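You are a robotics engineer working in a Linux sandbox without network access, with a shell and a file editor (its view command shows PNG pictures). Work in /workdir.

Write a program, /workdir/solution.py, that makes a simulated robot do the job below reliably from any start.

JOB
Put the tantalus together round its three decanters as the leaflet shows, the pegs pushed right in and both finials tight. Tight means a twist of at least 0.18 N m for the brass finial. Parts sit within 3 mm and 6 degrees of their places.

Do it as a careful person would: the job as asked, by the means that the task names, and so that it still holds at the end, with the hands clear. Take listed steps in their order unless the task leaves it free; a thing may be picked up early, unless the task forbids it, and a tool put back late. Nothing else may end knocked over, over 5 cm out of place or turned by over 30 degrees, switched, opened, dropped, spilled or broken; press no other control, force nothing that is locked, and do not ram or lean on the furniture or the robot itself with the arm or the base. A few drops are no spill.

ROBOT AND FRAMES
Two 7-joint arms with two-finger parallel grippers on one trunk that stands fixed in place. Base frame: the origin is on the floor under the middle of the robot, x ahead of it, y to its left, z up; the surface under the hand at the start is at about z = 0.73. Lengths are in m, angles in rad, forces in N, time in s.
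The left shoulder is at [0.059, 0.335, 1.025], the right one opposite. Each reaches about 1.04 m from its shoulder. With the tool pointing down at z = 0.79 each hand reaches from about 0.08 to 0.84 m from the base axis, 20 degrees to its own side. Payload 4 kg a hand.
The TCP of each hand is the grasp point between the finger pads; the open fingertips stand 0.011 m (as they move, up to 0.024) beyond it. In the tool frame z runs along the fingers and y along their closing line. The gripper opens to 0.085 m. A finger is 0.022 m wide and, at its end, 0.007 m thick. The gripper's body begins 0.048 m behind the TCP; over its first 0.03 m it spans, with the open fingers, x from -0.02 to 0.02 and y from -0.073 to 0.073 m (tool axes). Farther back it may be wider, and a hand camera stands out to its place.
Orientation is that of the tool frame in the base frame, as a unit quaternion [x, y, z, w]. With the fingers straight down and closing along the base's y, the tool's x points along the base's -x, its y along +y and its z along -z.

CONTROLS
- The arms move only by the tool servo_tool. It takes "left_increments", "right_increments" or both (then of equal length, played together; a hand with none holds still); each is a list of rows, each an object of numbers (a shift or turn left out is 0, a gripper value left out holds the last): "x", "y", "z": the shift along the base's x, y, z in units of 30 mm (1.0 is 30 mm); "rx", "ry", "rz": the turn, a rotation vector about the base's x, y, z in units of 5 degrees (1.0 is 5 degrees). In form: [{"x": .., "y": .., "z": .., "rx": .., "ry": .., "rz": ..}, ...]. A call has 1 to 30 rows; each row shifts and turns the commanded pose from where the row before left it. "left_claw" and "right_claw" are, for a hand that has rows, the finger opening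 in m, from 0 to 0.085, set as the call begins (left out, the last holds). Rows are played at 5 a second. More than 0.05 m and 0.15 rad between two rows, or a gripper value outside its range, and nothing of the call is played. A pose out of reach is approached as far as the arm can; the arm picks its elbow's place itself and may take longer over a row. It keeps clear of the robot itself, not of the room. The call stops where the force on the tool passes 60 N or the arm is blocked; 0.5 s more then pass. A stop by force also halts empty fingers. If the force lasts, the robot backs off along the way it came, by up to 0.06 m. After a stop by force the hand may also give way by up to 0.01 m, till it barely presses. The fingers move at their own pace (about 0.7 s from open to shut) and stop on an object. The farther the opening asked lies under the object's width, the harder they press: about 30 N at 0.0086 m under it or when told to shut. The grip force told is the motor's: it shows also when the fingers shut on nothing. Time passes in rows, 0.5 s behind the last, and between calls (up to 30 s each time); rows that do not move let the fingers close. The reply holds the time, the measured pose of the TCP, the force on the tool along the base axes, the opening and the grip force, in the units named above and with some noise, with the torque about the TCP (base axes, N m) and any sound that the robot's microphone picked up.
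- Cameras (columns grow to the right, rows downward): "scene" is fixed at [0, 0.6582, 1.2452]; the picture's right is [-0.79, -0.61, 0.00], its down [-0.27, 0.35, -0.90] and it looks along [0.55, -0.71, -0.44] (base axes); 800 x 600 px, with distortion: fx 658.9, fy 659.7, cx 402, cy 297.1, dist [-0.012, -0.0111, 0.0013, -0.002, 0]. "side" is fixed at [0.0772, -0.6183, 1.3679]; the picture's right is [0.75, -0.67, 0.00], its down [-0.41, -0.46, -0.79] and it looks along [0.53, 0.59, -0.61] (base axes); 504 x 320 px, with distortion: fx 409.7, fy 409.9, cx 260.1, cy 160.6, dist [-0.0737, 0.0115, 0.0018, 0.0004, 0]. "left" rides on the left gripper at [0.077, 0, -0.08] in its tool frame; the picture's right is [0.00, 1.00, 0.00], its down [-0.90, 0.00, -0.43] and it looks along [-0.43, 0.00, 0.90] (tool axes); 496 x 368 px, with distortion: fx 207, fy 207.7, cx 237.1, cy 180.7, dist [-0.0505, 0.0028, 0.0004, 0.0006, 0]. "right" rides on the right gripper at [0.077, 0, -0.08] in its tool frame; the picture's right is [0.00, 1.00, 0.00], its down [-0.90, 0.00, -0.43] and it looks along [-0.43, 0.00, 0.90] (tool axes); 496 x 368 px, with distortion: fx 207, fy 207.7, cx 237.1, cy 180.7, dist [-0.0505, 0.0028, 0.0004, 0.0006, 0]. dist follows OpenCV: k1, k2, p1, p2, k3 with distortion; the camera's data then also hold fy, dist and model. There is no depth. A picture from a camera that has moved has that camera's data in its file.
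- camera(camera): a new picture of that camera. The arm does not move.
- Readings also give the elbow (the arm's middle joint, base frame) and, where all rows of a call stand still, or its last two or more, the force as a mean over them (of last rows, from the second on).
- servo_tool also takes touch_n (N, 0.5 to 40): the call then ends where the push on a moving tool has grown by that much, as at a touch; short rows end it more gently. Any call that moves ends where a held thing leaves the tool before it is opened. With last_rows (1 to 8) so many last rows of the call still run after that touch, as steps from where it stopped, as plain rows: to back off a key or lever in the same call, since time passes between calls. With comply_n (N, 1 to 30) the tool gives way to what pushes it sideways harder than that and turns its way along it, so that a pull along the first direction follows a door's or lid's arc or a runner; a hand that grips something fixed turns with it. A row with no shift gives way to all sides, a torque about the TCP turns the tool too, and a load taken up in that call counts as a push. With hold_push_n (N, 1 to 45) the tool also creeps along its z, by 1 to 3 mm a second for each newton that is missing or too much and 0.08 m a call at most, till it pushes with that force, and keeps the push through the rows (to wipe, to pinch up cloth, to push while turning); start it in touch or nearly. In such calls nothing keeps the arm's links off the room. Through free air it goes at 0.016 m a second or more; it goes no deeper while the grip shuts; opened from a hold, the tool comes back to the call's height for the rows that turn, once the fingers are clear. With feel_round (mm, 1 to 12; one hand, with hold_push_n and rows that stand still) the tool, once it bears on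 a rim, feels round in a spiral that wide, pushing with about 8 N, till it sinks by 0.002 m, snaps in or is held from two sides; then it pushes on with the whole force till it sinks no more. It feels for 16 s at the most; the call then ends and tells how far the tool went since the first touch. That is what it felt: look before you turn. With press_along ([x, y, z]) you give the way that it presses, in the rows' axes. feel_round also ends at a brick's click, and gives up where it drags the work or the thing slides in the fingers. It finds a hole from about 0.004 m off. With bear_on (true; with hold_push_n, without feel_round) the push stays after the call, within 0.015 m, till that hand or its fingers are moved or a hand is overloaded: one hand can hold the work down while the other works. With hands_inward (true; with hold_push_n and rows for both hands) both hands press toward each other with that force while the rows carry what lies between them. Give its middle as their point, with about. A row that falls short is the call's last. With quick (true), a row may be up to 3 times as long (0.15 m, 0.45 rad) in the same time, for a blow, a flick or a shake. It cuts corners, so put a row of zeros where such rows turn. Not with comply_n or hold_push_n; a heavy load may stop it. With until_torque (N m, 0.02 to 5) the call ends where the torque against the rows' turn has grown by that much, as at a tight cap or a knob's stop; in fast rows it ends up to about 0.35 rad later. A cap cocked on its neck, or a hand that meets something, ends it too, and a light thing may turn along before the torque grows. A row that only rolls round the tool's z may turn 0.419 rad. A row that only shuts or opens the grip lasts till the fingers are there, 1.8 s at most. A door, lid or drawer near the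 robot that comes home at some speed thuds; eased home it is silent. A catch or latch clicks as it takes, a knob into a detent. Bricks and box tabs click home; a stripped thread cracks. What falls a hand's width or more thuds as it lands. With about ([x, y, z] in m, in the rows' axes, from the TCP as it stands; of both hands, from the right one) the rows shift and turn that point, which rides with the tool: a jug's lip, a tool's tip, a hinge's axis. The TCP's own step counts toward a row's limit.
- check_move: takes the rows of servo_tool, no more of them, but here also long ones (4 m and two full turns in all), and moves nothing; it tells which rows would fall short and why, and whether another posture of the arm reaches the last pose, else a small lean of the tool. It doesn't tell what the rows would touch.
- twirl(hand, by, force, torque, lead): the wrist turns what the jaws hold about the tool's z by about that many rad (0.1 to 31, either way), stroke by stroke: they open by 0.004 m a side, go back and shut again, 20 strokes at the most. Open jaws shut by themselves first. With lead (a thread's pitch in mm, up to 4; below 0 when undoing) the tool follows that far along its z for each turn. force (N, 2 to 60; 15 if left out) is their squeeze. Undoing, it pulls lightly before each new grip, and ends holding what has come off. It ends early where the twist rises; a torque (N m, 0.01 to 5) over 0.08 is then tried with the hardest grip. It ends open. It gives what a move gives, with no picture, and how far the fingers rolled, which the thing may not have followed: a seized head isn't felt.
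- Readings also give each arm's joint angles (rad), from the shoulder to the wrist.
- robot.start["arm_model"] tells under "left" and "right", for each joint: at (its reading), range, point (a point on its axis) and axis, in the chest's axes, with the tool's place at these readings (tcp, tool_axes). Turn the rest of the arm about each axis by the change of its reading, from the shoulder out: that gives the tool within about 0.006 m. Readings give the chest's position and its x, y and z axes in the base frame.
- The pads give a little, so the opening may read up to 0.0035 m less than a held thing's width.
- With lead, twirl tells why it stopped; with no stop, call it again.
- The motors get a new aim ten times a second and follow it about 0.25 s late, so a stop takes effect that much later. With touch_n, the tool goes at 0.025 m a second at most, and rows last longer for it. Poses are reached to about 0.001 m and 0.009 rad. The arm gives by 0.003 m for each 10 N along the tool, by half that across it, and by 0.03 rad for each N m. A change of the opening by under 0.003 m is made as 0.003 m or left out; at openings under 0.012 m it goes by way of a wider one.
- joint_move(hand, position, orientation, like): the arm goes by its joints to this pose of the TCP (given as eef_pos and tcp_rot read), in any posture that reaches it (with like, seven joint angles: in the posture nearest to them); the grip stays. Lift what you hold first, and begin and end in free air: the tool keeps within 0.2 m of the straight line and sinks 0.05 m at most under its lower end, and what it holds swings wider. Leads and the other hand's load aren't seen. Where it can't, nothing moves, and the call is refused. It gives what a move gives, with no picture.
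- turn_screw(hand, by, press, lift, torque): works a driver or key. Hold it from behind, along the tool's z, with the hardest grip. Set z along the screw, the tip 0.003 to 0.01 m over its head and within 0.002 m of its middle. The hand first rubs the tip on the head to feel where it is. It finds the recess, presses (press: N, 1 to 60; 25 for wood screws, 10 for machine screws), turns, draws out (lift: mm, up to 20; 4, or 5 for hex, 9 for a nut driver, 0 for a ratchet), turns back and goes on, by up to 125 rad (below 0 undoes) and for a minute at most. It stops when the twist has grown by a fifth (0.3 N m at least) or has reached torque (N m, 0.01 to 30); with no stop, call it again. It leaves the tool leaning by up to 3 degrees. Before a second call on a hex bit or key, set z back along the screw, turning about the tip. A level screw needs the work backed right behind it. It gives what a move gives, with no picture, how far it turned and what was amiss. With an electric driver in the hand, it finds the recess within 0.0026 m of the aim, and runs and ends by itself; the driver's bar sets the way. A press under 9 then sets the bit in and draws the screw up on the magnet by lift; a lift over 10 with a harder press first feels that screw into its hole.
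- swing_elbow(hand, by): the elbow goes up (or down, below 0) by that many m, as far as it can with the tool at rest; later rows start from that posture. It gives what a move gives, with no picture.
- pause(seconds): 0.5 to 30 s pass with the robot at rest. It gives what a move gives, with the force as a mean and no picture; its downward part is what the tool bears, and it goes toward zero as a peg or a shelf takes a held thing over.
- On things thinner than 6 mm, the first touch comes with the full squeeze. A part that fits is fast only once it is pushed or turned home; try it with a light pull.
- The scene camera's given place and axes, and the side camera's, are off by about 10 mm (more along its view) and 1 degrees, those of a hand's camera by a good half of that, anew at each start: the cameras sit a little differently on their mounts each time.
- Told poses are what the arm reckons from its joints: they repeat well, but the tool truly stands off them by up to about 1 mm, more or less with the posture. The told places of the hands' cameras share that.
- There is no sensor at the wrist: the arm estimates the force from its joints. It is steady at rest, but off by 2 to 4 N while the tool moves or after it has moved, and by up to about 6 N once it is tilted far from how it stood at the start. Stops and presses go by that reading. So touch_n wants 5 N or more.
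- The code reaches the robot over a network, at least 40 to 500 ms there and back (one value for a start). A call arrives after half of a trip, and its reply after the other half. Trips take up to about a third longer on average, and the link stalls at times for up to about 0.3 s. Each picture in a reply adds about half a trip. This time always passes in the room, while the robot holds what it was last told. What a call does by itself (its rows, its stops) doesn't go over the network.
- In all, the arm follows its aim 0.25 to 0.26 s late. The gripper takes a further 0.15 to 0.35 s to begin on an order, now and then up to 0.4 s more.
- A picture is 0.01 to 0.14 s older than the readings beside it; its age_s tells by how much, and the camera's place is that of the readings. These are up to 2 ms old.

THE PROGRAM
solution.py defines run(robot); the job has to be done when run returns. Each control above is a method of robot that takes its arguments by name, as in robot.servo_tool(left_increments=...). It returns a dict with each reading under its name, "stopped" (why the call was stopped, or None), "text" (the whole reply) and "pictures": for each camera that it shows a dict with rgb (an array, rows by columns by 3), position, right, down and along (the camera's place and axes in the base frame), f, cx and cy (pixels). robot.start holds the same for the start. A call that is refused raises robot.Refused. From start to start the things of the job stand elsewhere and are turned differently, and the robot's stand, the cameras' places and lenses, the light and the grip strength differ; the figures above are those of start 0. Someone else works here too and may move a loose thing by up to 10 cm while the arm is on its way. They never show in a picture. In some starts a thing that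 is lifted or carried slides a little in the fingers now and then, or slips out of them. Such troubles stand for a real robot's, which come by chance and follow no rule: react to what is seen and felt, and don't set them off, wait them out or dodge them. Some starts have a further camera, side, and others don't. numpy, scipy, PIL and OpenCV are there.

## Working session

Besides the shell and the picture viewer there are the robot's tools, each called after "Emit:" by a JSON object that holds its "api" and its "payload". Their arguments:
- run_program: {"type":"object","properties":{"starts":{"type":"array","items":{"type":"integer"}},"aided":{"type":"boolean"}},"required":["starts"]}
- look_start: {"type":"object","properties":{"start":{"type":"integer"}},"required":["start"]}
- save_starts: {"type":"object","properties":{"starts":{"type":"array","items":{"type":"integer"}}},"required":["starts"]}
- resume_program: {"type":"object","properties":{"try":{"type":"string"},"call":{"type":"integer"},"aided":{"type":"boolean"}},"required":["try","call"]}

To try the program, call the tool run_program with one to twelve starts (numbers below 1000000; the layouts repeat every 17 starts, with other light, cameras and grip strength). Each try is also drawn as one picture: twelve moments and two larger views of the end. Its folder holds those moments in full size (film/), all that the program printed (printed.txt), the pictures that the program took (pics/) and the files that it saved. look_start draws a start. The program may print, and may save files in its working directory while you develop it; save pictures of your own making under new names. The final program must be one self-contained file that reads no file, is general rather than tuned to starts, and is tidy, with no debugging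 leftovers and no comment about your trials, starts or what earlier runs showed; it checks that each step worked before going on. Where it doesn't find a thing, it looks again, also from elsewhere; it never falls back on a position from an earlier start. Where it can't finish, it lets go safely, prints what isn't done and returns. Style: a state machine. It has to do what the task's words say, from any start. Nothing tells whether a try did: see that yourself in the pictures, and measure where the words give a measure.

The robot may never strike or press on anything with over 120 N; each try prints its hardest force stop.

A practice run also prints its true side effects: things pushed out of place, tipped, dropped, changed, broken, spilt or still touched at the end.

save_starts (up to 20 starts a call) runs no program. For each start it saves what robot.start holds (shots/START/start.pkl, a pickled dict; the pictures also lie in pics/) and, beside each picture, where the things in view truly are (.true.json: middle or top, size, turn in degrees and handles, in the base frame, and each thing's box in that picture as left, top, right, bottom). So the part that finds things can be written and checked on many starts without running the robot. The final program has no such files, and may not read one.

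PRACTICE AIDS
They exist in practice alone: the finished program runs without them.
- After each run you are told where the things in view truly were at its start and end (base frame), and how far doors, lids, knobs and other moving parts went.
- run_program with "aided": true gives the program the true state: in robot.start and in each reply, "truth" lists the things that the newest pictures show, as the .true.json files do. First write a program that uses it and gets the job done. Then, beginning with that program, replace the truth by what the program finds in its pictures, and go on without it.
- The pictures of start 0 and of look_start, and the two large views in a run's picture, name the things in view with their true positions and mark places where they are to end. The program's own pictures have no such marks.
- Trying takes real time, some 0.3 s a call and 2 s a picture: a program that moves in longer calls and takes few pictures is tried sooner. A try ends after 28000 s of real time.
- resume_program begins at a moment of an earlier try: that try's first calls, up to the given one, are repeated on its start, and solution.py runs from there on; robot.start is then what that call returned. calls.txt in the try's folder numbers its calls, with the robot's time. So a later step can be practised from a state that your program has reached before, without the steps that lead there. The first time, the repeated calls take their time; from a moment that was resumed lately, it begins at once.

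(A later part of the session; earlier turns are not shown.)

```bash
cd /workdir && cat src/h_job.py
```

```text
# ---------------------------------------------------------------- the job

TWIST, THREAD_PITCH = 0.25, 1 * MM
MOST_SETBACKS, MOST_ROUNDS = 10, 40


class Job(Worker):
    """The state machine: each state does one piece of work and names the state that follows."""

    def __init__(self, robot):
        super().__init__(robot)
        self.steps, self.plinth_placed = leaflet(self.world), False
        self.rounds, self.setbacks = Counter(), Counter()

    def run(self):
        state = "survey"
        while state != "end":
            self.rounds[state] += 1
            try:
                state = getattr(self, state)()
            except Setback as setback:
                print(f"{state}: {setback}")
                self.setbacks[state] += 1
                state = "recover" if self.setbacks[state] <= MOST_SETBACKS else "give_up"
            if self.rounds[state] > MOST_ROUNDS:
                state = "give_up"

    # ---- states

    def survey(self):
        """Look over the table, first from high up and then closer, and find what is not known."""
        world, first = self.world, self.rounds["survey"] == 1
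        views = [view for arm in self.arms.values() for view in self.look_over(arm, self.rounds["survey"] - 1)]
        volume = Volume(views)
        world.note_table(*volume.table_top())
        mounts = [arm.mount for arm in self.arms.values()] if world.plinth.pose is None else []
        self.find_plinth(views, volume, mounts)
        self.verify(views)
        lost = [part for part in world.parts if not part.sure]
        world.search([part for part in lost if part.shape in (LEAFLET, BAR, POST, DECANTER)], views, volume)
        if first or any(not part.sure for part in lost):
            for hand in HANDS[::-1]:
                views += self.look_round(world.plinth.centre - 0.04 * X, 0.13, [hand])
            world.put(world.plinth, world.refit(world.plinth, world.plinth.pose, views, 6, mounts=mounts)[0])
            self.verify(views)
            world.peg_rest.sure &= all(peg.pose is not None for peg in world.pegs)
            world.search([part for part in world.parts if not part.sure], views, Volume(views))
        for part in lost:
            if part.sure and part in world.pieces and not (first and self.lies_as_usual(part)):
                world.reorient(part, self.look_round(part.centre, 0.08) or views)
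        world.table |= cv2.dilate(footprints(world.around(*world.fixtures)), np.ones((11, 11)))
        if missing := [part.name for part in world.pieces if not part.sure]:
            raise Setback("not found: " + ", ".join(missing))
        return "review" if all(part.sure for part in world.fixtures) or self.rounds["survey"] > 2 else "survey"

    def review(self):
        """Look from all sides at what was being fitted; if it is not in its slot, it is lost."""
        for slot in [slot for step in self.steps for slot in self.open_slots(step) if slot.part]:
            part = slot.part
            if self.measure(slot, self.look_round(part.centre, 0.1 + part.shape.half[2])) > abs(slot.depth):
                part.sure, part.slot = False, None
        return "seek"

    def seek(self):
        """Look for a lost part round the place where it was last."""
        world = self.world
        for part in [part for part in world.pieces if not part.sure][:1]:
            views = self.look_round(np.r_[part.centre[:2], TABLE], 0.24 if part.shape is POST else 0.18)
            self.verify(views)
            world.search([part], views, Volume(views), norm(FLOOR[..., :2] - part.centre[:2], axis=-1) < 0.2)
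            if part.sure:
                world.reorient(part, self.look_round(part.centre, 0.08) or views)
            return "seek" if part.sure and part.snags % 3 != 2 else "survey"
        return "make_room"

    def make_room(self):
        """Take the bar from behind the plinth, where the work will shut it off."""
        world = self.world
        if not self.open_slots("pegs"):
            self.keep_free = []
            return "posts"
        self.keep_free = [Part("room to work", WORK_ROOM, pose=work_pose(world, self.steps))]
        if gaps(BAR.spheres(), world.bar.pose, self.keep_free) > 0:
            return "posts"
        self.bring(world.bar)
        return "make_room"

    def posts(self):
        return "posts" if self.stand_in_place("posts") else "pegs" if self.plinth_placed else "move_plinth"

    def move_plinth(self):
        """Slide the plinth to where nothing fixed is before the peg holes."""
        world, plinth = self.world, self.world.plinth
        goal = work_pose(world, self.steps) if self.open_slots("pegs") else plinth.pose
        self.plinth_placed = stride(between(plinth.pose, goal)) < MM
        if self.plinth_placed:
            return "pegs"
        self.keep_free[0].pose = goal
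        if self.clear_away(PLINTH.spheres(), np.array([plinth.pose, *straight(plinth.pose, goal, 6)])[1:]):
            return "move_plinth"
        arm, tool = self.approach(plinth.pose @ WEB_GRIPS, WEB + SLACK, [plinth])
        if not arm:
            raise Setback("the hands don't get at the plinth")
        hold, arm.way_back = inv(plinth.pose) @ tool, arm.pose
        self.spot(plinth, [self.see(arm)], 10 * MM)
        self.settle(arm, backed(plinth.pose @ hold))
        self.creep(arm, plinth.pose @ hold, "plinth")
        self.set_claw(arm, 0)
        try:
            self.slide(arm, goal @ hold, 4 * MM, touch_n=15)
        finally:
            world.put(plinth, at_rest(PLINTH, arm.pose @ inv(hold)))
        self.let_go(arm)
        self.spot(plinth, [self.see(arm)])
        return "move_plinth"

    def pegs(self):
        """Push a peg right in, with the other hand behind the plinth."""
        world, plinth = self.world, self.world.plinth
        for slot in self.open_slots("pegs")[:1]:
            peg = self.part_for(slot)
            options = teams(slot, plinth.pose, world.around(plinth, peg))
            if not options:
                return self.clear_lane(slot, peg)
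            pushers = {pusher for _, pusher, _ in options}
            if slot.part:
                arm, _ = self.approach((peg.pose @ PUSHER)[None], 40 * MM, [peg], pushers)
                if not arm:
                    raise Setback("the hands don't get at the peg")
            else:
                arm = self.fetch(slot, pushers)
            if arm:
                self.locate(slot, [self.see(arm)])
                stay, options = self.other(arm), teams(slot, plinth.pose, world.around(plinth, peg), 1.5 * MM)
                self.back_up(stay, [tool for _, pusher, tool in options if pusher == arm.hand])
                if arm.load:
                    self.feed(arm, stay, slot)
                slot.done = self.drive_home(arm, stay, slot)
                self.slide(stay, shift(10 * MM * plinth.pose[:3, 1]) @ stay.pose)
                self.withdraw(stay)
                if not slot.done:
                    raise Setback("the peg is not right in")
            return "pegs"
        self.keep_free = []
        return "decanters"

    def decanters(self):
        return "decanters" if self.stand_in_place("decanters") else "stoppers"

    def stoppers(self):
        """Push a stopper into its decanter: in the fingers and then, if need be, with their tips."""
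        for slot in self.open_slots("stoppers")[:1]:
            if slot.part:
                self.press_on_top(slot)
            elif arm := self.fetch(slot):
                self.insert(arm, slot)
                self.let_go(arm)
                self.inspect(slot, arm)
            return "stoppers"
        return "bar"

    def bar(self):
        return "bar" if self.stand_in_place("bar") else "finials"

    def finials(self):
        """Start a finial on its stud, or twirl one that is started until it is tight."""
        for slot in self.open_slots("finials")[:1]:
            if slot.part:
                self.tighten(slot)
            elif arm := self.fetch(slot):
                self.insert(arm, slot)
                arm.load, arm.way_back = None, backed(arm.pose)
                self.screw_down(arm, slot, 4.0)
                self.withdraw(arm)
                self.inspect(slot, arm)
            return "finials"
        return "check"

    def check(self):
        """Look the whole over; a peg that has worked its way out gets another push."""
        world = self.world
        if self.rounds["check"] == 1:
            views = self.look_round(world.plinth.centre + 0.1 * Z, 0.2)
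            for slot in self.steps["pegs"]:
                near = world.best_views(slot.part, slot.part.pose, views)
                slot.done = len(near) < 2 or not 2.5 * MM < self.measure(slot, near) < np.inf
        return "make_room" if any(map(self.open_slots, self.steps)) else "finish"

    def recover(self):
        """Get both hands free and empty, so that the work can go on from what is there."""
        arms = sorted(self.arms.values(), key=lambda arm: arm.load is not None)
        for arm in arms:
            if arm.load and arm.load.slot:
                arm.load, arm.way_back = None, backed(arm.pose)
            if not arm.load and 4 * MM < arm.width:
                self.set_claw(arm, arm.width + 6 * MM)
        inside = {arm: straight(arm.pose, arm.way_back, 12) for arm in arms if arm.way_back is not None}
        for arm in inside:
            arm.way_back = None
        if inside:
            self.play(inside)
        for arm in arms:
            if arm.load:
                self.put_anywhere(arm)
            self.park(arm)
        known = self.world.plinth.sure and all(part.pose is not None for part in self.world.pieces)
        return "review" if known else "survey"

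    def give_up(self):
        """Let go safely, as far as that can be done, and tell what is left."""
        try:
            self.recover()
        except Setback as setback:
            print(f"giving up: {setback}")
            for arm in self.arms.values():
                self.set_down_here(arm)
        left = [f"{len(slots)} of the {step}" for step in self.steps if (slots := self.open_slots(step))]
        print("Not done: " + ", ".join(left) if left else "All parts are in, but could not be checked.")
        return "end"

    def finish(self):
        for arm in self.arms.values():
            self.park(arm)
        print("The tantalus is together.")
        return "end"

    # ---- pieces of work

    def open_slots(self, step):
        """The slots of a step that are still to do: the begun ones, then those with the nearest parts."""
        def farness(slot):
            return min((part.centre[0] for part in slot.parts if part.sure), default=0) - bool(slot.part)

        return sorted((slot for slot in self.steps[step] if not slot.done), key=farness)

    def find_plinth(self, views, volume, mounts):
        """Find the plinth; the first time, that also shows how the cameras sit on the hands."""
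        world, plinth = self.world, self.world.plinth
        poses = volume.candidates(plinth, PLINTH.rests[0], FLOOR.reshape(-1, 3), 1)
        for pose in ([] if mounts else [plinth.pose]) + poses:
            pose, quality = world.refit(plinth, PLINTH.like(pose, turn(-Z * np.pi / 2)), views, 12, mounts=mounts)
            if quality > 0.55:
                return world.put(plinth, pose)
        for mount in mounts:
            mount[:] = UPRIGHT
        raise Setback("the plinth is not found")

    def verify(self, views):
        """Bring the places of the loose parts up to date; those that are gone become unsure."""
        for part in self.world.loose():
            near = self.world.best_views(part, part.pose, views)
            if len(near) > 1:
                part.pose, quality = self.world.refit(part, part.pose, near, 6)
                part.sure = quality > FOUND

    @staticmethod
    def lies_as_usual(part):
        usual = IN_GROOVE if part.shape is PEG else part.shape.rests[0]
        return abs(part.pose[2, 2] - usual[2, 2]) < 0.1 and abs(part.pose[2, 3] - TABLE - usual[2, 3]) < 4 * MM

    def part_for(self, slot):
        """The part that is in a slot, or else the handiest of those that may go there."""
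        place = slot.place(self.world.plinth.pose)[:3, 3]
        return slot.part or min((part for part in slot.parts if not part.slot),
                                key=lambda part: (part.snags, norm(part.centre - place)))

    def fetch(self, slot, hands=HANDS):
        """Do the next move toward filling a slot; gives the arm if it holds the part before it.

        A tight-fitting part that is found in the slot already is not pulled out again.
        """
        part, home = self.part_for(slot), slot.place(self.world.plinth.pose)
        local = inv(home) @ part.pose
        out = local[2, 3] * np.sign(slot.depth)
        if slot.short and norm(local[:2, 3]) < 4 * MM and local[2, 2] > 0.99 and out < slot.within:
            part.slot, slot.out = slot, out
            return None
        part.dropped_in = [] if part.shape is PEG else [shift(Z * slot.short) @ home]
        stop_short = home[:3, 2] * min(slot.short, 0)
        return self.bring(part, Goal(shift(stop_short) @ home, slot.way_out(home) - stop_short, hands))

    def stand_in_place(self, step):
        """Work on the next part of a step that only has to be set in; tells whether there is one."""
        for slot in self.open_slots(step)[:1]:
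            if not slot.part and (arm := self.fetch(slot)):
                self.insert(arm, slot)
                slot.out = 0
                self.let_go(arm)
                self.inspect(slot, arm)
            if part := slot.part:
                slot.done = slot.out < 4 * MM
                if not slot.done:
                    part.slot = None
                    raise Setback(f"the {part.name} does not sit right")
                part.pose[2, 3] -= slot.out
            return True
        return False

    def clear_lane(self, slot, peg):
        """Move a loose part that keeps the hands from a peg hole, or else the plinth."""
        world, pose = self.world, self.world.plinth.pose
        options = teams(slot, pose, world.around(world.plinth, peg, *world.loose()))
        if not options:
            return "move_plinth"
        home, backstop = pose @ slot.pose, shift(10 * MM * pose[:3, 1]) @ options[0][2]
        lane = shift(np.outer((0, 0.5, 1), slot.way_out(home))) @ home @ PUSHER
        behind = np.array([options[0][2], backstop, backed(backstop, HOVER / 2), backed(backstop)])
        if not (self.clear_away(ROUND_A_PEG, lane, [peg]) or self.clear_away(SHUT, behind, [peg])):
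            raise Setback("the way to the peg hole can't be cleared")
        return "pegs"

    def press_on_top(self, slot):
        """Press a stopper down with the shut fingertips, until these feel it to be home."""
        part, home = slot.part, slot.place(self.world.plinth.pose)
        top = apply(home, Z * (STOPPER.high[2] + tip_reach(0)))[0]
        arm, tool = self.approach(shift(top + Z * (slot.out + 6 * MM)) @ STOPPER.spins @ DOWN, 0, [part])
        if not arm:
            raise Setback(f"the hands don't get at the {part.name}")
        arm.way_back = arm.pose
        self.slide(arm, tool, 5 * MM, touch_n=7)
        for limit in (22, 34, 48):
            _, force = self.push(arm, -Z, arm.pose[2, 3] - top[2] + 6 * MM, limit)
            slot.out = arm.pose[2, 3] - top[2]
            if slot.out < 1.5 * MM:
                break
        self.withdraw(arm)
        if force < limit:
            raise Setback(f"the {part.name} is not felt in its place")
        part.pose, slot.done = shift(Z * slot.out) @ home, slot.out < 3 * MM
        if not slot.done:
            raise Setback(f"the {part.name} does not go right down")

    def screw_down(self, arm, slot, by):
        """Twirl the finial between the fingers by an angle; tells whether it got tight."""
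        reply = self.call("twirl", hand=arm.hand, by=by, torque=TWIST, lead=THREAD_PITCH / MM)
        slot.out = max(0, slot.out - THREAD_PITCH * reply.get("fingers rolled", 0) / (2 * np.pi))
        if reply["stopped"] and "torque asked" not in reply["stopped"]:
            raise Setback(reply["stopped"])
        return bool(reply["stopped"])

    def tighten(self, slot):
        """Grip a finial afresh over its stud and twirl it until the twist is reached."""
        part, grip = slot.part, min(HOLDS[FINIAL], key=lambda hold: hold.cost)
        if slot.out > slot.depth - 2 * MM:
            part.slot = None
            raise Setback("the finial is not on its stud")
        arm, tool = self.approach(shift(part.pose[:3, 3]) @ FINIAL.spins @ grip.pose, grip.width + SLACK, [part])
        if not arm:
            raise Setback("the hands don't get at the finial")
        tool[:3, 3] = part.pose[:3, 3] + grip.pose[:3, 3]
        arm.way_back = backed(tool)
        self.settle(arm, arm.way_back)
        self.creep(arm, tool, part.name)
        self.settle(arm, tool)
        tight = any(self.screw_down(arm, slot, 12.0) for _ in range(5))
        self.let_go(arm)
        slot.done = (tight and slot.out < 2.5 * MM) or (self.inspect(slot, arm) < 4.5 * MM and tight)
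        if not slot.done:
            raise Setback("the finial is not tight")

    def set_down_here(self, arm):
        """As a last resort, lower the load onto whatever is under it and leave it there."""
        try:
            if arm.load:
                self.lower(arm, shift(Z * -headroom(arm.spheres(), arm.pose)) @ arm.pose)
                self.let_go(arm)
        except Setback as setback:
            print(f"giving up: {setback}")


def run(robot):
    Job(robot).run()
```

```bash
cd /workdir && cat src/g_skills.py
```

```text
# ---------------------------------------------------------------- skills

HIGH_VIEWS = ((0.45, 0.15, 10), (0.62, 0.22, 20), (0.5, 0.38, 90),
              (0.55, 0.05, 90), (0.5, 0.18, 180), (0.52, 0.17, 260))
USUAL_JOINTS = [0.0, 0.2, 0.0, 1.5, 0.0, 1.4, 1.8]
SEATED, AMISS = (1.2, 1.2, 1.5, 0.7, 0.7, 1.5), (3, 3, 8, 3, 3, 3)
NUDGES = [np.sqrt(0.9 * k) * np.array([np.cos(2.4 * k), np.sin(2.4 * k)]) for k in range(14)]
PEG_NUDGES = sorted(grid((0, 2.2, -2.2), (0, 2.6, -2.4, 5.2, 7.8)) * MM,
                    key=lambda nudge: norm((nudge - (0, MM)) * (2, 1)))


def tool_at(hand, x, y, z, heading):
    """The pose of a tool that points down, with y and the heading counted outward."""
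    return to_poses(np.array([x, OUTWARD[hand] * y, z, 0, 0, OUTWARD[hand] * heading * DEG]))


class Worker(Rig):
    """What the robot can do with the things on the table: look, take, put down and fit."""

    def __init__(self, robot):
        super().__init__(robot)
        self.world, self.lights, self.keep_free = World(), {}, []

    # ---- getting about

    def obstacles(self, arm, *left_out):
        return self.world.around(arm.load, *left_out) + [Part("hand", HAND, pose=self.other(arm).pose)]

    def inland(self):
        """The bounds within which parts are carried: well over the table."""
        return self.world.top + [[0.08], [-0.08]]

    def try_travel(self, arm, tool, claw=None):
        """Go to a tool pose by a clear path; tells whether there is one."""
        if arm.swivel > 0.5 and not arm.tangled:
            self.call("swing_elbow", hand=arm.hand, by=0.3)
        path = find_path(arm.hand, arm.state, to_states(arm.hand, tool), arm.spheres(claw),
                         self.obstacles(arm), self.inland() if arm.load else None)
        if path is None or not self.can_follow(arm, path):
            return False
        self.follow(arm, path, claw)
        return True

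    def travel(self, arm, tool, claw=None):
        if not self.try_travel(arm, tool, claw):
            raise Setback(f"there is no clear path for the {arm.hand} hand")

    def park(self, arm):
        """Take an arm out of the other's way; one that is tangled gets its usual posture back."""
        parked, high = tool_at(arm.hand, 0.43, 0.47, 1.05, 80), tool_at(arm.hand, 0.44, 0.33, 1.11, 80)
        if not arm.tangled and (stride(between(arm.pose, parked)) < 20 * MM or self.try_travel(arm, parked)):
            return
        for _ in range(6):
            if arm.pose[2, 3] > 1.09 or any(self.try_travel(arm, tool_at(arm.hand, 0.42, 0.3, 1.1, heading))
                                            for heading in (180, 100, 260, 40, 320)):
                self.call("joint_move", hand=arm.hand, position=high[:3, 3].tolist(), like=USUAL_JOINTS,
                          orientation=Rotation.from_matrix(high[:3, :3]).as_quat().tolist())
                break
            self.creep(arm, shift(LIFT) @ backed(arm.pose, 10 * MM), "free air")
        self.travel(arm, parked)

    def get_ready(self, arm):
        """Leave the table to one arm."""
        self.park(self.other(arm))
        if arm.tangled:
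            self.park(arm)

    def approach(self, tools, opening, left_out=(), hands=HANDS, costs=0, hover=HOVER):
        """Hover before the handiest of some tool poses; gives the arm and the pose, or Nones."""
        options = []
        for arm in (self.arms[hand] for hand in hands):
            total = costs + 0.4 * stride(to_states(arm.hand, tools) - arm.state) + effort(
                arm.hand, tools, [-hover * tools[:, :3, 2]], hand_spheres(opening), self.world.around(*left_out))
            options += [(total[k], arm, tools[k]) for k in np.flatnonzero(np.isfinite(total))]
        for _, arm, tool in sorted(options, key=lambda option: option[0])[:8]:
            self.get_ready(arm)
            if self.try_travel(arm, backed(tool, hover), opening):
                return arm, tool
        return None, None

    def withdraw(self, arm):
        """Leave the things by the way that the hand came."""
        self.slide(arm, arm.way_back)
        arm.way_back = None

    # ---- looking

    def see(self, arm):
        view = self.look(arm)
        view.sort_colours(self.lights[arm.hand])
        return view

    def look_over(self, arm, attempt):
        """Pictures of the table from high up; each further attempt looks from elsewhere."""
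        self.get_ready(arm)
        views, other_way = [], np.sin(2.0 * attempt) * np.array([-0.05, 0.08, 25])
        for x, y, heading in HIGH_VIEWS + other_way:
            if any(self.try_travel(arm, tool_at(arm.hand, x, y, z, heading), OPEN) for z in (1.02, 1.07)):
                views.append(self.look(arm))
        if not views:
            raise Setback(f"the {arm.hand} hand gets nowhere to look")
        if arm.hand not in self.lights:
            self.lights[arm.hand] = table_light(views)
        for view in views:
            view.sort_colours(self.lights[arm.hand])
        return views

    def look_round(self, point, distance, hands=HANDS):
        """Pictures of a point from four sides, with the tool a distance from it or more."""
        views = []
        for side in range(4):
            heading, lean, across, farther = grid(90 * side + np.array([-30, 0, 30]), (0, -25, 25),
                                                  (0, -25, 25), (0, 0.05, 0.11)).T
            states = np.c_[np.tile(point, (len(lean), 1)), np.c_[across, lean, heading] * DEG]
            tools = to_poses(states) @ shift(np.outer(distance + farther, -Z))
            costs = 10 * farther + (abs(across) + abs(lean + 10)) / 80
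            clear = gaps(hand_spheres(OPEN), tools, self.world.around()) > 0.9 * BERTH
            arm, _ = self.approach(tools[clear], OPEN, (), hands, costs[clear], 0)
            if arm:
                views.append(self.see(arm))
        return views

    def spot(self, part, views, within=np.inf):
        """Note where a part, or the plinth, lies now; that should be near where it was."""
        pose, quality = self.world.follow_up(part, views)
        if quality < FOUND or stride(between(part.pose, pose)) > within:
            part.sure = False
            raise Setback(f"the {part.name} is not where it was")
        self.world.put(part, pose)

    def track(self, arm, view):
        """Note how the load sits in the fingers now."""
        arm.load.pose = self.world.follow_load(arm.load, view, arm.taken_at)
        arm.grip = inv(arm.load.pose) @ arm.pose

    def locate(self, slot, views):
        """Note where the plinth and what bears a slot stand; gives the slot's place."""
        world, plinth = self.world, self.world.plinth
        for host in slot.hosts:
            world.find_upright(host.part, host.part.shape.like(plinth.pose @ host.pose, host.part.pose), views)
        near = [] if slot.hosts else world.best_views(plinth, plinth.pose, views)
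        if near and slot.parts[0].shape is DECANTER:
            pose, quality = world.refit(plinth, plinth.pose, near, 3, STANDING)
            return slot.place(pose if quality > 0.6 else plinth.pose)
        if near:
            self.spot(plinth, near)
        return slot.place(plinth.pose)

    def measure(self, slot, views):
        """How far a part stands out of its slot, by the views; endless if it is awry or gone."""
        part, home = slot.part, self.locate(slot, views)
        home = part.shape.like(home, part.pose)
        part.pose = home @ shift(Z * np.sign(slot.depth) * slot.out)
        pose, quality = self.world.follow_up(part, views, doubt(SEATED, home), doubt(AMISS, home))
        middle = shift(part.shape.middle)
        off = between(UPRIGHT, inv(home @ middle) @ pose @ middle)
        if quality < FOUND or norm(off[:2]) > 4 * MM + 0.05 * abs(off[2]) or norm(off[3:]) > 7 * DEG:
            return np.inf
        part.pose, slot.out = shift(home[:3, :3] @ off[:3]) @ home, off[2] * np.sign(slot.depth)
        return slot.out

    def inspect(self, slot, arm):
        """Look how a part sits in its slot; gives how far it stands out."""
        if np.isinf(self.measure(slot, [self.see(arm)])):
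            raise Setback(f"the {slot.part.name} is not seen in its place")
        return slot.out

    # ---- taking and leaving

    def take(self, arm, part, leg):
        """Grip a part as a leg says, wherever the camera then shows it to be, and lift it."""
        hold = inv(part.pose) @ leg.take
        self.travel(arm, backed(leg.take), leg.width + SLACK)
        for _ in range(3):
            view = self.see(arm)
            self.spot(part, [view], 20 * MM)
            error = stride(between(arm.pose, backed(part.pose @ hold)))
            self.settle(arm, backed(part.pose @ hold))
            if error < 4 * MM:
                break
        arm.way_back = arm.pose
        self.creep(arm, part.pose @ hold, part.name)
        pose, quality = self.world.follow_up(part, [view, self.see(arm)])
        if quality > FOUND and stride(between(arm.pose, pose @ hold)) < 6 * MM:
            part.pose = pose
        self.settle(arm, part.pose @ hold)
        self.set_claw(arm, 0)
        if abs(arm.width - leg.width) > 4 * MM:
            self.set_claw(arm, leg.width + SLACK)
            part.sure = False
            raise Setback(f"the fingers did not get the {part.name}")
        left_over = between(UPRIGHT, inv(part.pose @ hold) @ arm.pose) * (1, 0, 1, 0, 1, 0)
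        arm.load, arm.grip = part, hold @ moved(UPRIGHT, left_over)
        arm.taken_at, arm.way_back = arm.pose, shift(LIFT) @ arm.pose
        self.withdraw(arm)

    def let_go(self, arm):
        """Open the fingers and draw them back."""
        arm.load, arm.way_back = None, backed(arm.pose)
        self.set_claw(arm, arm.width + 0.7 * SLACK)
        self.withdraw(arm)

    def put_down(self, arm, pose):
        """Set the load down on the table, from where it hangs over its place."""
        part = arm.load
        self.track(arm, self.see(arm))
        tool = part.shape.like(pose, part.pose) @ arm.grip
        arm.way_back = shift(LIFT) @ tool
        self.settle(arm, arm.way_back)
        self.lower(arm, tool)
        self.let_go(arm)
        part.pose = at_rest(part.shape, part.pose)
        self.spot(part, [self.see(arm)], 20 * MM)

    def put_anywhere(self, arm):
        """Set the load down at the handiest free place."""
        part, spheres, options = arm.load, hand_spheres(arm.width + SLACK), []
        for pose, cost, _ in stops(self.world, part, self.keep_free):
            poses = pose @ part.shape.spins
            drops = (-headroom(spheres, poses @ arm.grip)).clip(0, 0.02)
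            poses = shift(np.outer(drops, Z)) @ poses
            tools = shift(2 * MM * Z) @ poses @ arm.grip
            costs = (cost + 100 * drops + 0.6 * stride(to_states(arm.hand, tools) - arm.state)
                     + effort(arm.hand, tools, [LIFT], spheres, self.obstacles(arm)))
            options += [(costs[k], poses[k]) for k in np.argsort(costs)[:2] if np.isfinite(costs[k])]
        for _, pose in sorted(options, key=lambda option: option[0])[:12]:
            if self.try_travel(arm, shift(LIFT) @ pose @ arm.grip):
                return self.put_down(arm, pose)
        raise Setback(f"there is no place to put the {part.name} down")

    def can_carry(self, arm, part, leg, way):
        """Whether there are clear paths, within the arm's reach, for all of a leg."""
        take, leave = (to_states(arm.hand, tool) for tool in (leg.take, leg.leave))
        hover, lifted, before = (state + np.r_[by, 0, 0, 0] for state, by in (
            (take, -HOVER * leg.take[:3, 2]), (take, LIFT), (leave, way)))
        laden = np.vstack([hand_spheres(leg.width), part.shape.spheres(inv(part.pose) @ leg.take)])
        there = find_path(arm.hand, arm.state, hover, arm.spheres(leg.width + SLACK), self.obstacles(arm))
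        if there is None:
            return False
        onward = find_path(arm.hand, lifted, before, laden, self.obstacles(arm, part), self.inland())
        return onward is not None and self.can_follow(arm, np.array([*there, take, *onward, leave]))

    def bring(self, part, goal=None, waiting=()):
        """Do the next move toward a goal, or set a part aside.

        Gives the arm if it now holds the part before the goal. waiting lists the parts for
        which this one is being taken out of the way.
        """
        world, states = self.world, [arm.state for arm in self.arms.values()]
        for leg in itertools.islice(plan(world, part, goal, world.around(part), self.keep_free, states), 30):
            arm, way = self.arms[leg.hand], goal.way if leg.stop is None else LIFT
            self.get_ready(arm)
            part.tried[leg.hand, leg.hold] += 1
            if self.can_carry(arm, part, leg, way):
                pose = leg.leave @ inv(leg.take) @ part.pose
                self.take(arm, part, leg)
                self.travel(arm, shift(way) @ pose @ arm.grip)
                return arm if leg.stop is None else self.put_down(arm, pose)
        fixed = world.around(part, *(other for other in world.loose() if other not in waiting))
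        for leg in itertools.islice(plan(world, part, goal, fixed, self.keep_free, states), 10):
            tools = np.array([leg.take, backed(leg.take), leg.leave, backed(leg.leave)])
            if len(waiting) < 3 and self.clear_away(hand_spheres(leg.width + SLACK), tools, (*waiting, part)):
                return None
        part.snags, part.sure = part.snags + 1, False
        raise Setback(f"the hands don't get at the {part.name}")

    def clear_away(self, spheres, tools, waiting=()):
        """Move the loose part that is most in the way of spheres; tells whether there is one."""
        near = {part: gaps(spheres, tools, [part]).min() for part in self.world.loose() if part not in waiting}
        part = min(near, key=near.get, default=None)
        if part is None or near[part] > 8 * MM:
            return False
        self.bring(part, None, waiting)
        return True

    # ---- fitting

    def line_up(self, arm, slot, views):
        """Hold the load squarely before its slot; gives the tool's pose for the load at home."""
        for _ in range(4):
            views.append(self.see(arm))
            self.track(arm, views[-1])
            home = self.locate(slot, views)
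            tool = arm.load.shape.like(home, arm.load.pose) @ arm.grip
            before = shift(slot.way_out(home)) @ tool
            error = stride(between(arm.pose, before))
            if min(headroom(arm.spheres(), before), gaps(hand_spheres(arm.width), before, self.obstacles(arm))) < 0:
                raise Setback(f"the {arm.load.name} sits awry in the fingers")
            if error > 12 * MM:
                self.travel(arm, before)
                views.clear()
            self.settle(arm, before)
            if error < 1.5 * MM:
                break
        arm.way_back = arm.pose
        return tool

    def look_along(self, arm):
        """Pictures from either side of the hand's place, along the load, and back to that place."""
        start, views = arm.pose, []
        along = arm.load.pose[:3, 0] * np.sign(arm.load.pose[:3, 0] @ start[:3, 0])
        for by in (-0.07, 0.1):
            if self.try_travel(arm, shift(along * by + (-0.045, 0, 0.02)) @ start):
                views.append(self.see(arm))
        self.travel(arm, start)
        return views

    def insert(self, arm, slot):
        """Lower the load into its slot until it bears, trying again where it meets the rim."""
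        part, plinth = arm.load, self.world.plinth
        views = self.look_along(arm) if len(slot.hosts) == 2 else []
        for nudge in NUDGES:
            tool = shift(plinth.pose[:3, :2] @ nudge * slot.play) @ self.line_up(arm, slot, views)
            self.settle(arm, shift(Z * (slot.depth + 8 * MM)) @ tool)
            bears, gone = self.lower(arm, shift(Z * slot.short) @ tool), 0
            if part.shape is STOPPER:
                gone, force = self.push(arm, -Z, arm.pose[2, 3] - tool[2, 3] + 7 * MM, 20)
                bears = bears or force > 6
            self.track(arm, self.see(arm))
            slot.out = part.pose[2, 3] - slot.place(plinth.pose)[2, 3]
            if not bears and slot.out < slot.short - 4 * MM:
                break
            if slot.out < slot.within or gone > 6 * MM:
                part.slot, slot.out, arm.way_back = slot, max(slot.out, 0), None
                return
            self.slide(arm, shift(Z * (slot.depth + slot.lead - slot.out)) @ arm.pose)
            del views[2 * (len(slot.hosts) == 2):]
        plinth.sure = False
        raise Setback(f"the {part.name} does not go in")

    def feed(self, arm, stay, slot):
        """Push the peg in the fingers most of the way into its hole, against the other hand."""
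        for nudge in PEG_NUDGES:
            tool = self.line_up(arm, slot, [])
            home = slot.place(self.world.plinth.pose)
            ahead = home[:3, 2]
            self.settle(arm, shift(slot.way_out(home) + nudge @ [home[:3, 0], Z]) @ tool)
            gone, _ = self.push(arm, ahead, 12 * MM - slot.lead, 14, stay)
            if gone > 6 * MM - slot.lead:
                arm.load.slot, arm.load, arm.way_back = slot, None, None
                gone += self.push(arm, ahead, slot.short - slot.depth - slot.lead - gone, 21, stay)[0]
                slot.out = -slot.depth - slot.lead - gone
                slot.part.pose = home @ shift(-Z * slot.out)
                self.let_go(arm)
                return self.inspect(slot, arm)
            self.withdraw(arm)
        raise Setback("the peg does not go in")

    def back_up(self, stay, tools):
        """Set a shut hand against the back of the plinth, in one of some tool poses."""
        back = self.world.plinth.pose[:3, 1]
        for tool in tools[:10]:
            behind = shift(10 * MM * back) @ tool
            if self.try_travel(stay, backed(behind), 0):
                stay.way_back = backed(behind)
                self.creep(stay, behind, "back of the plinth")
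                return self.creep(stay, shift(-1.5 * MM * back) @ tool, "back of the plinth")
        raise Setback("the other hand does not get behind the plinth")

    def drive_home(self, arm, stay, slot):
        """Push a peg that sticks out with the shut fingertips; tells whether it is then home."""
        for limit in (22, 36):
            home, out = slot.place(self.world.plinth.pose), slot.out
            tool = shift(-home[:3, 2] * (out + 5 * MM)) @ home @ PUSHER
            arm.way_back = backed(tool)
            self.slide(arm, arm.way_back, claw=0)
            self.creep(arm, tool, "peg")
            self.settle(arm, tool)
            gone, force = self.push(arm, home[:3, 2], out + 12 * MM, limit, stay)
            self.slide(arm, shift(-5 * MM * home[:3, 2]) @ arm.pose)
            self.withdraw(arm)
            self.set_claw(arm, 40 * MM)
            slot.out = max(0, out + 5 * MM - gone)
            if (out < 1.5 * MM or self.inspect(slot, arm) < 1.5 * MM) and force > limit:
                return True
        return False
```

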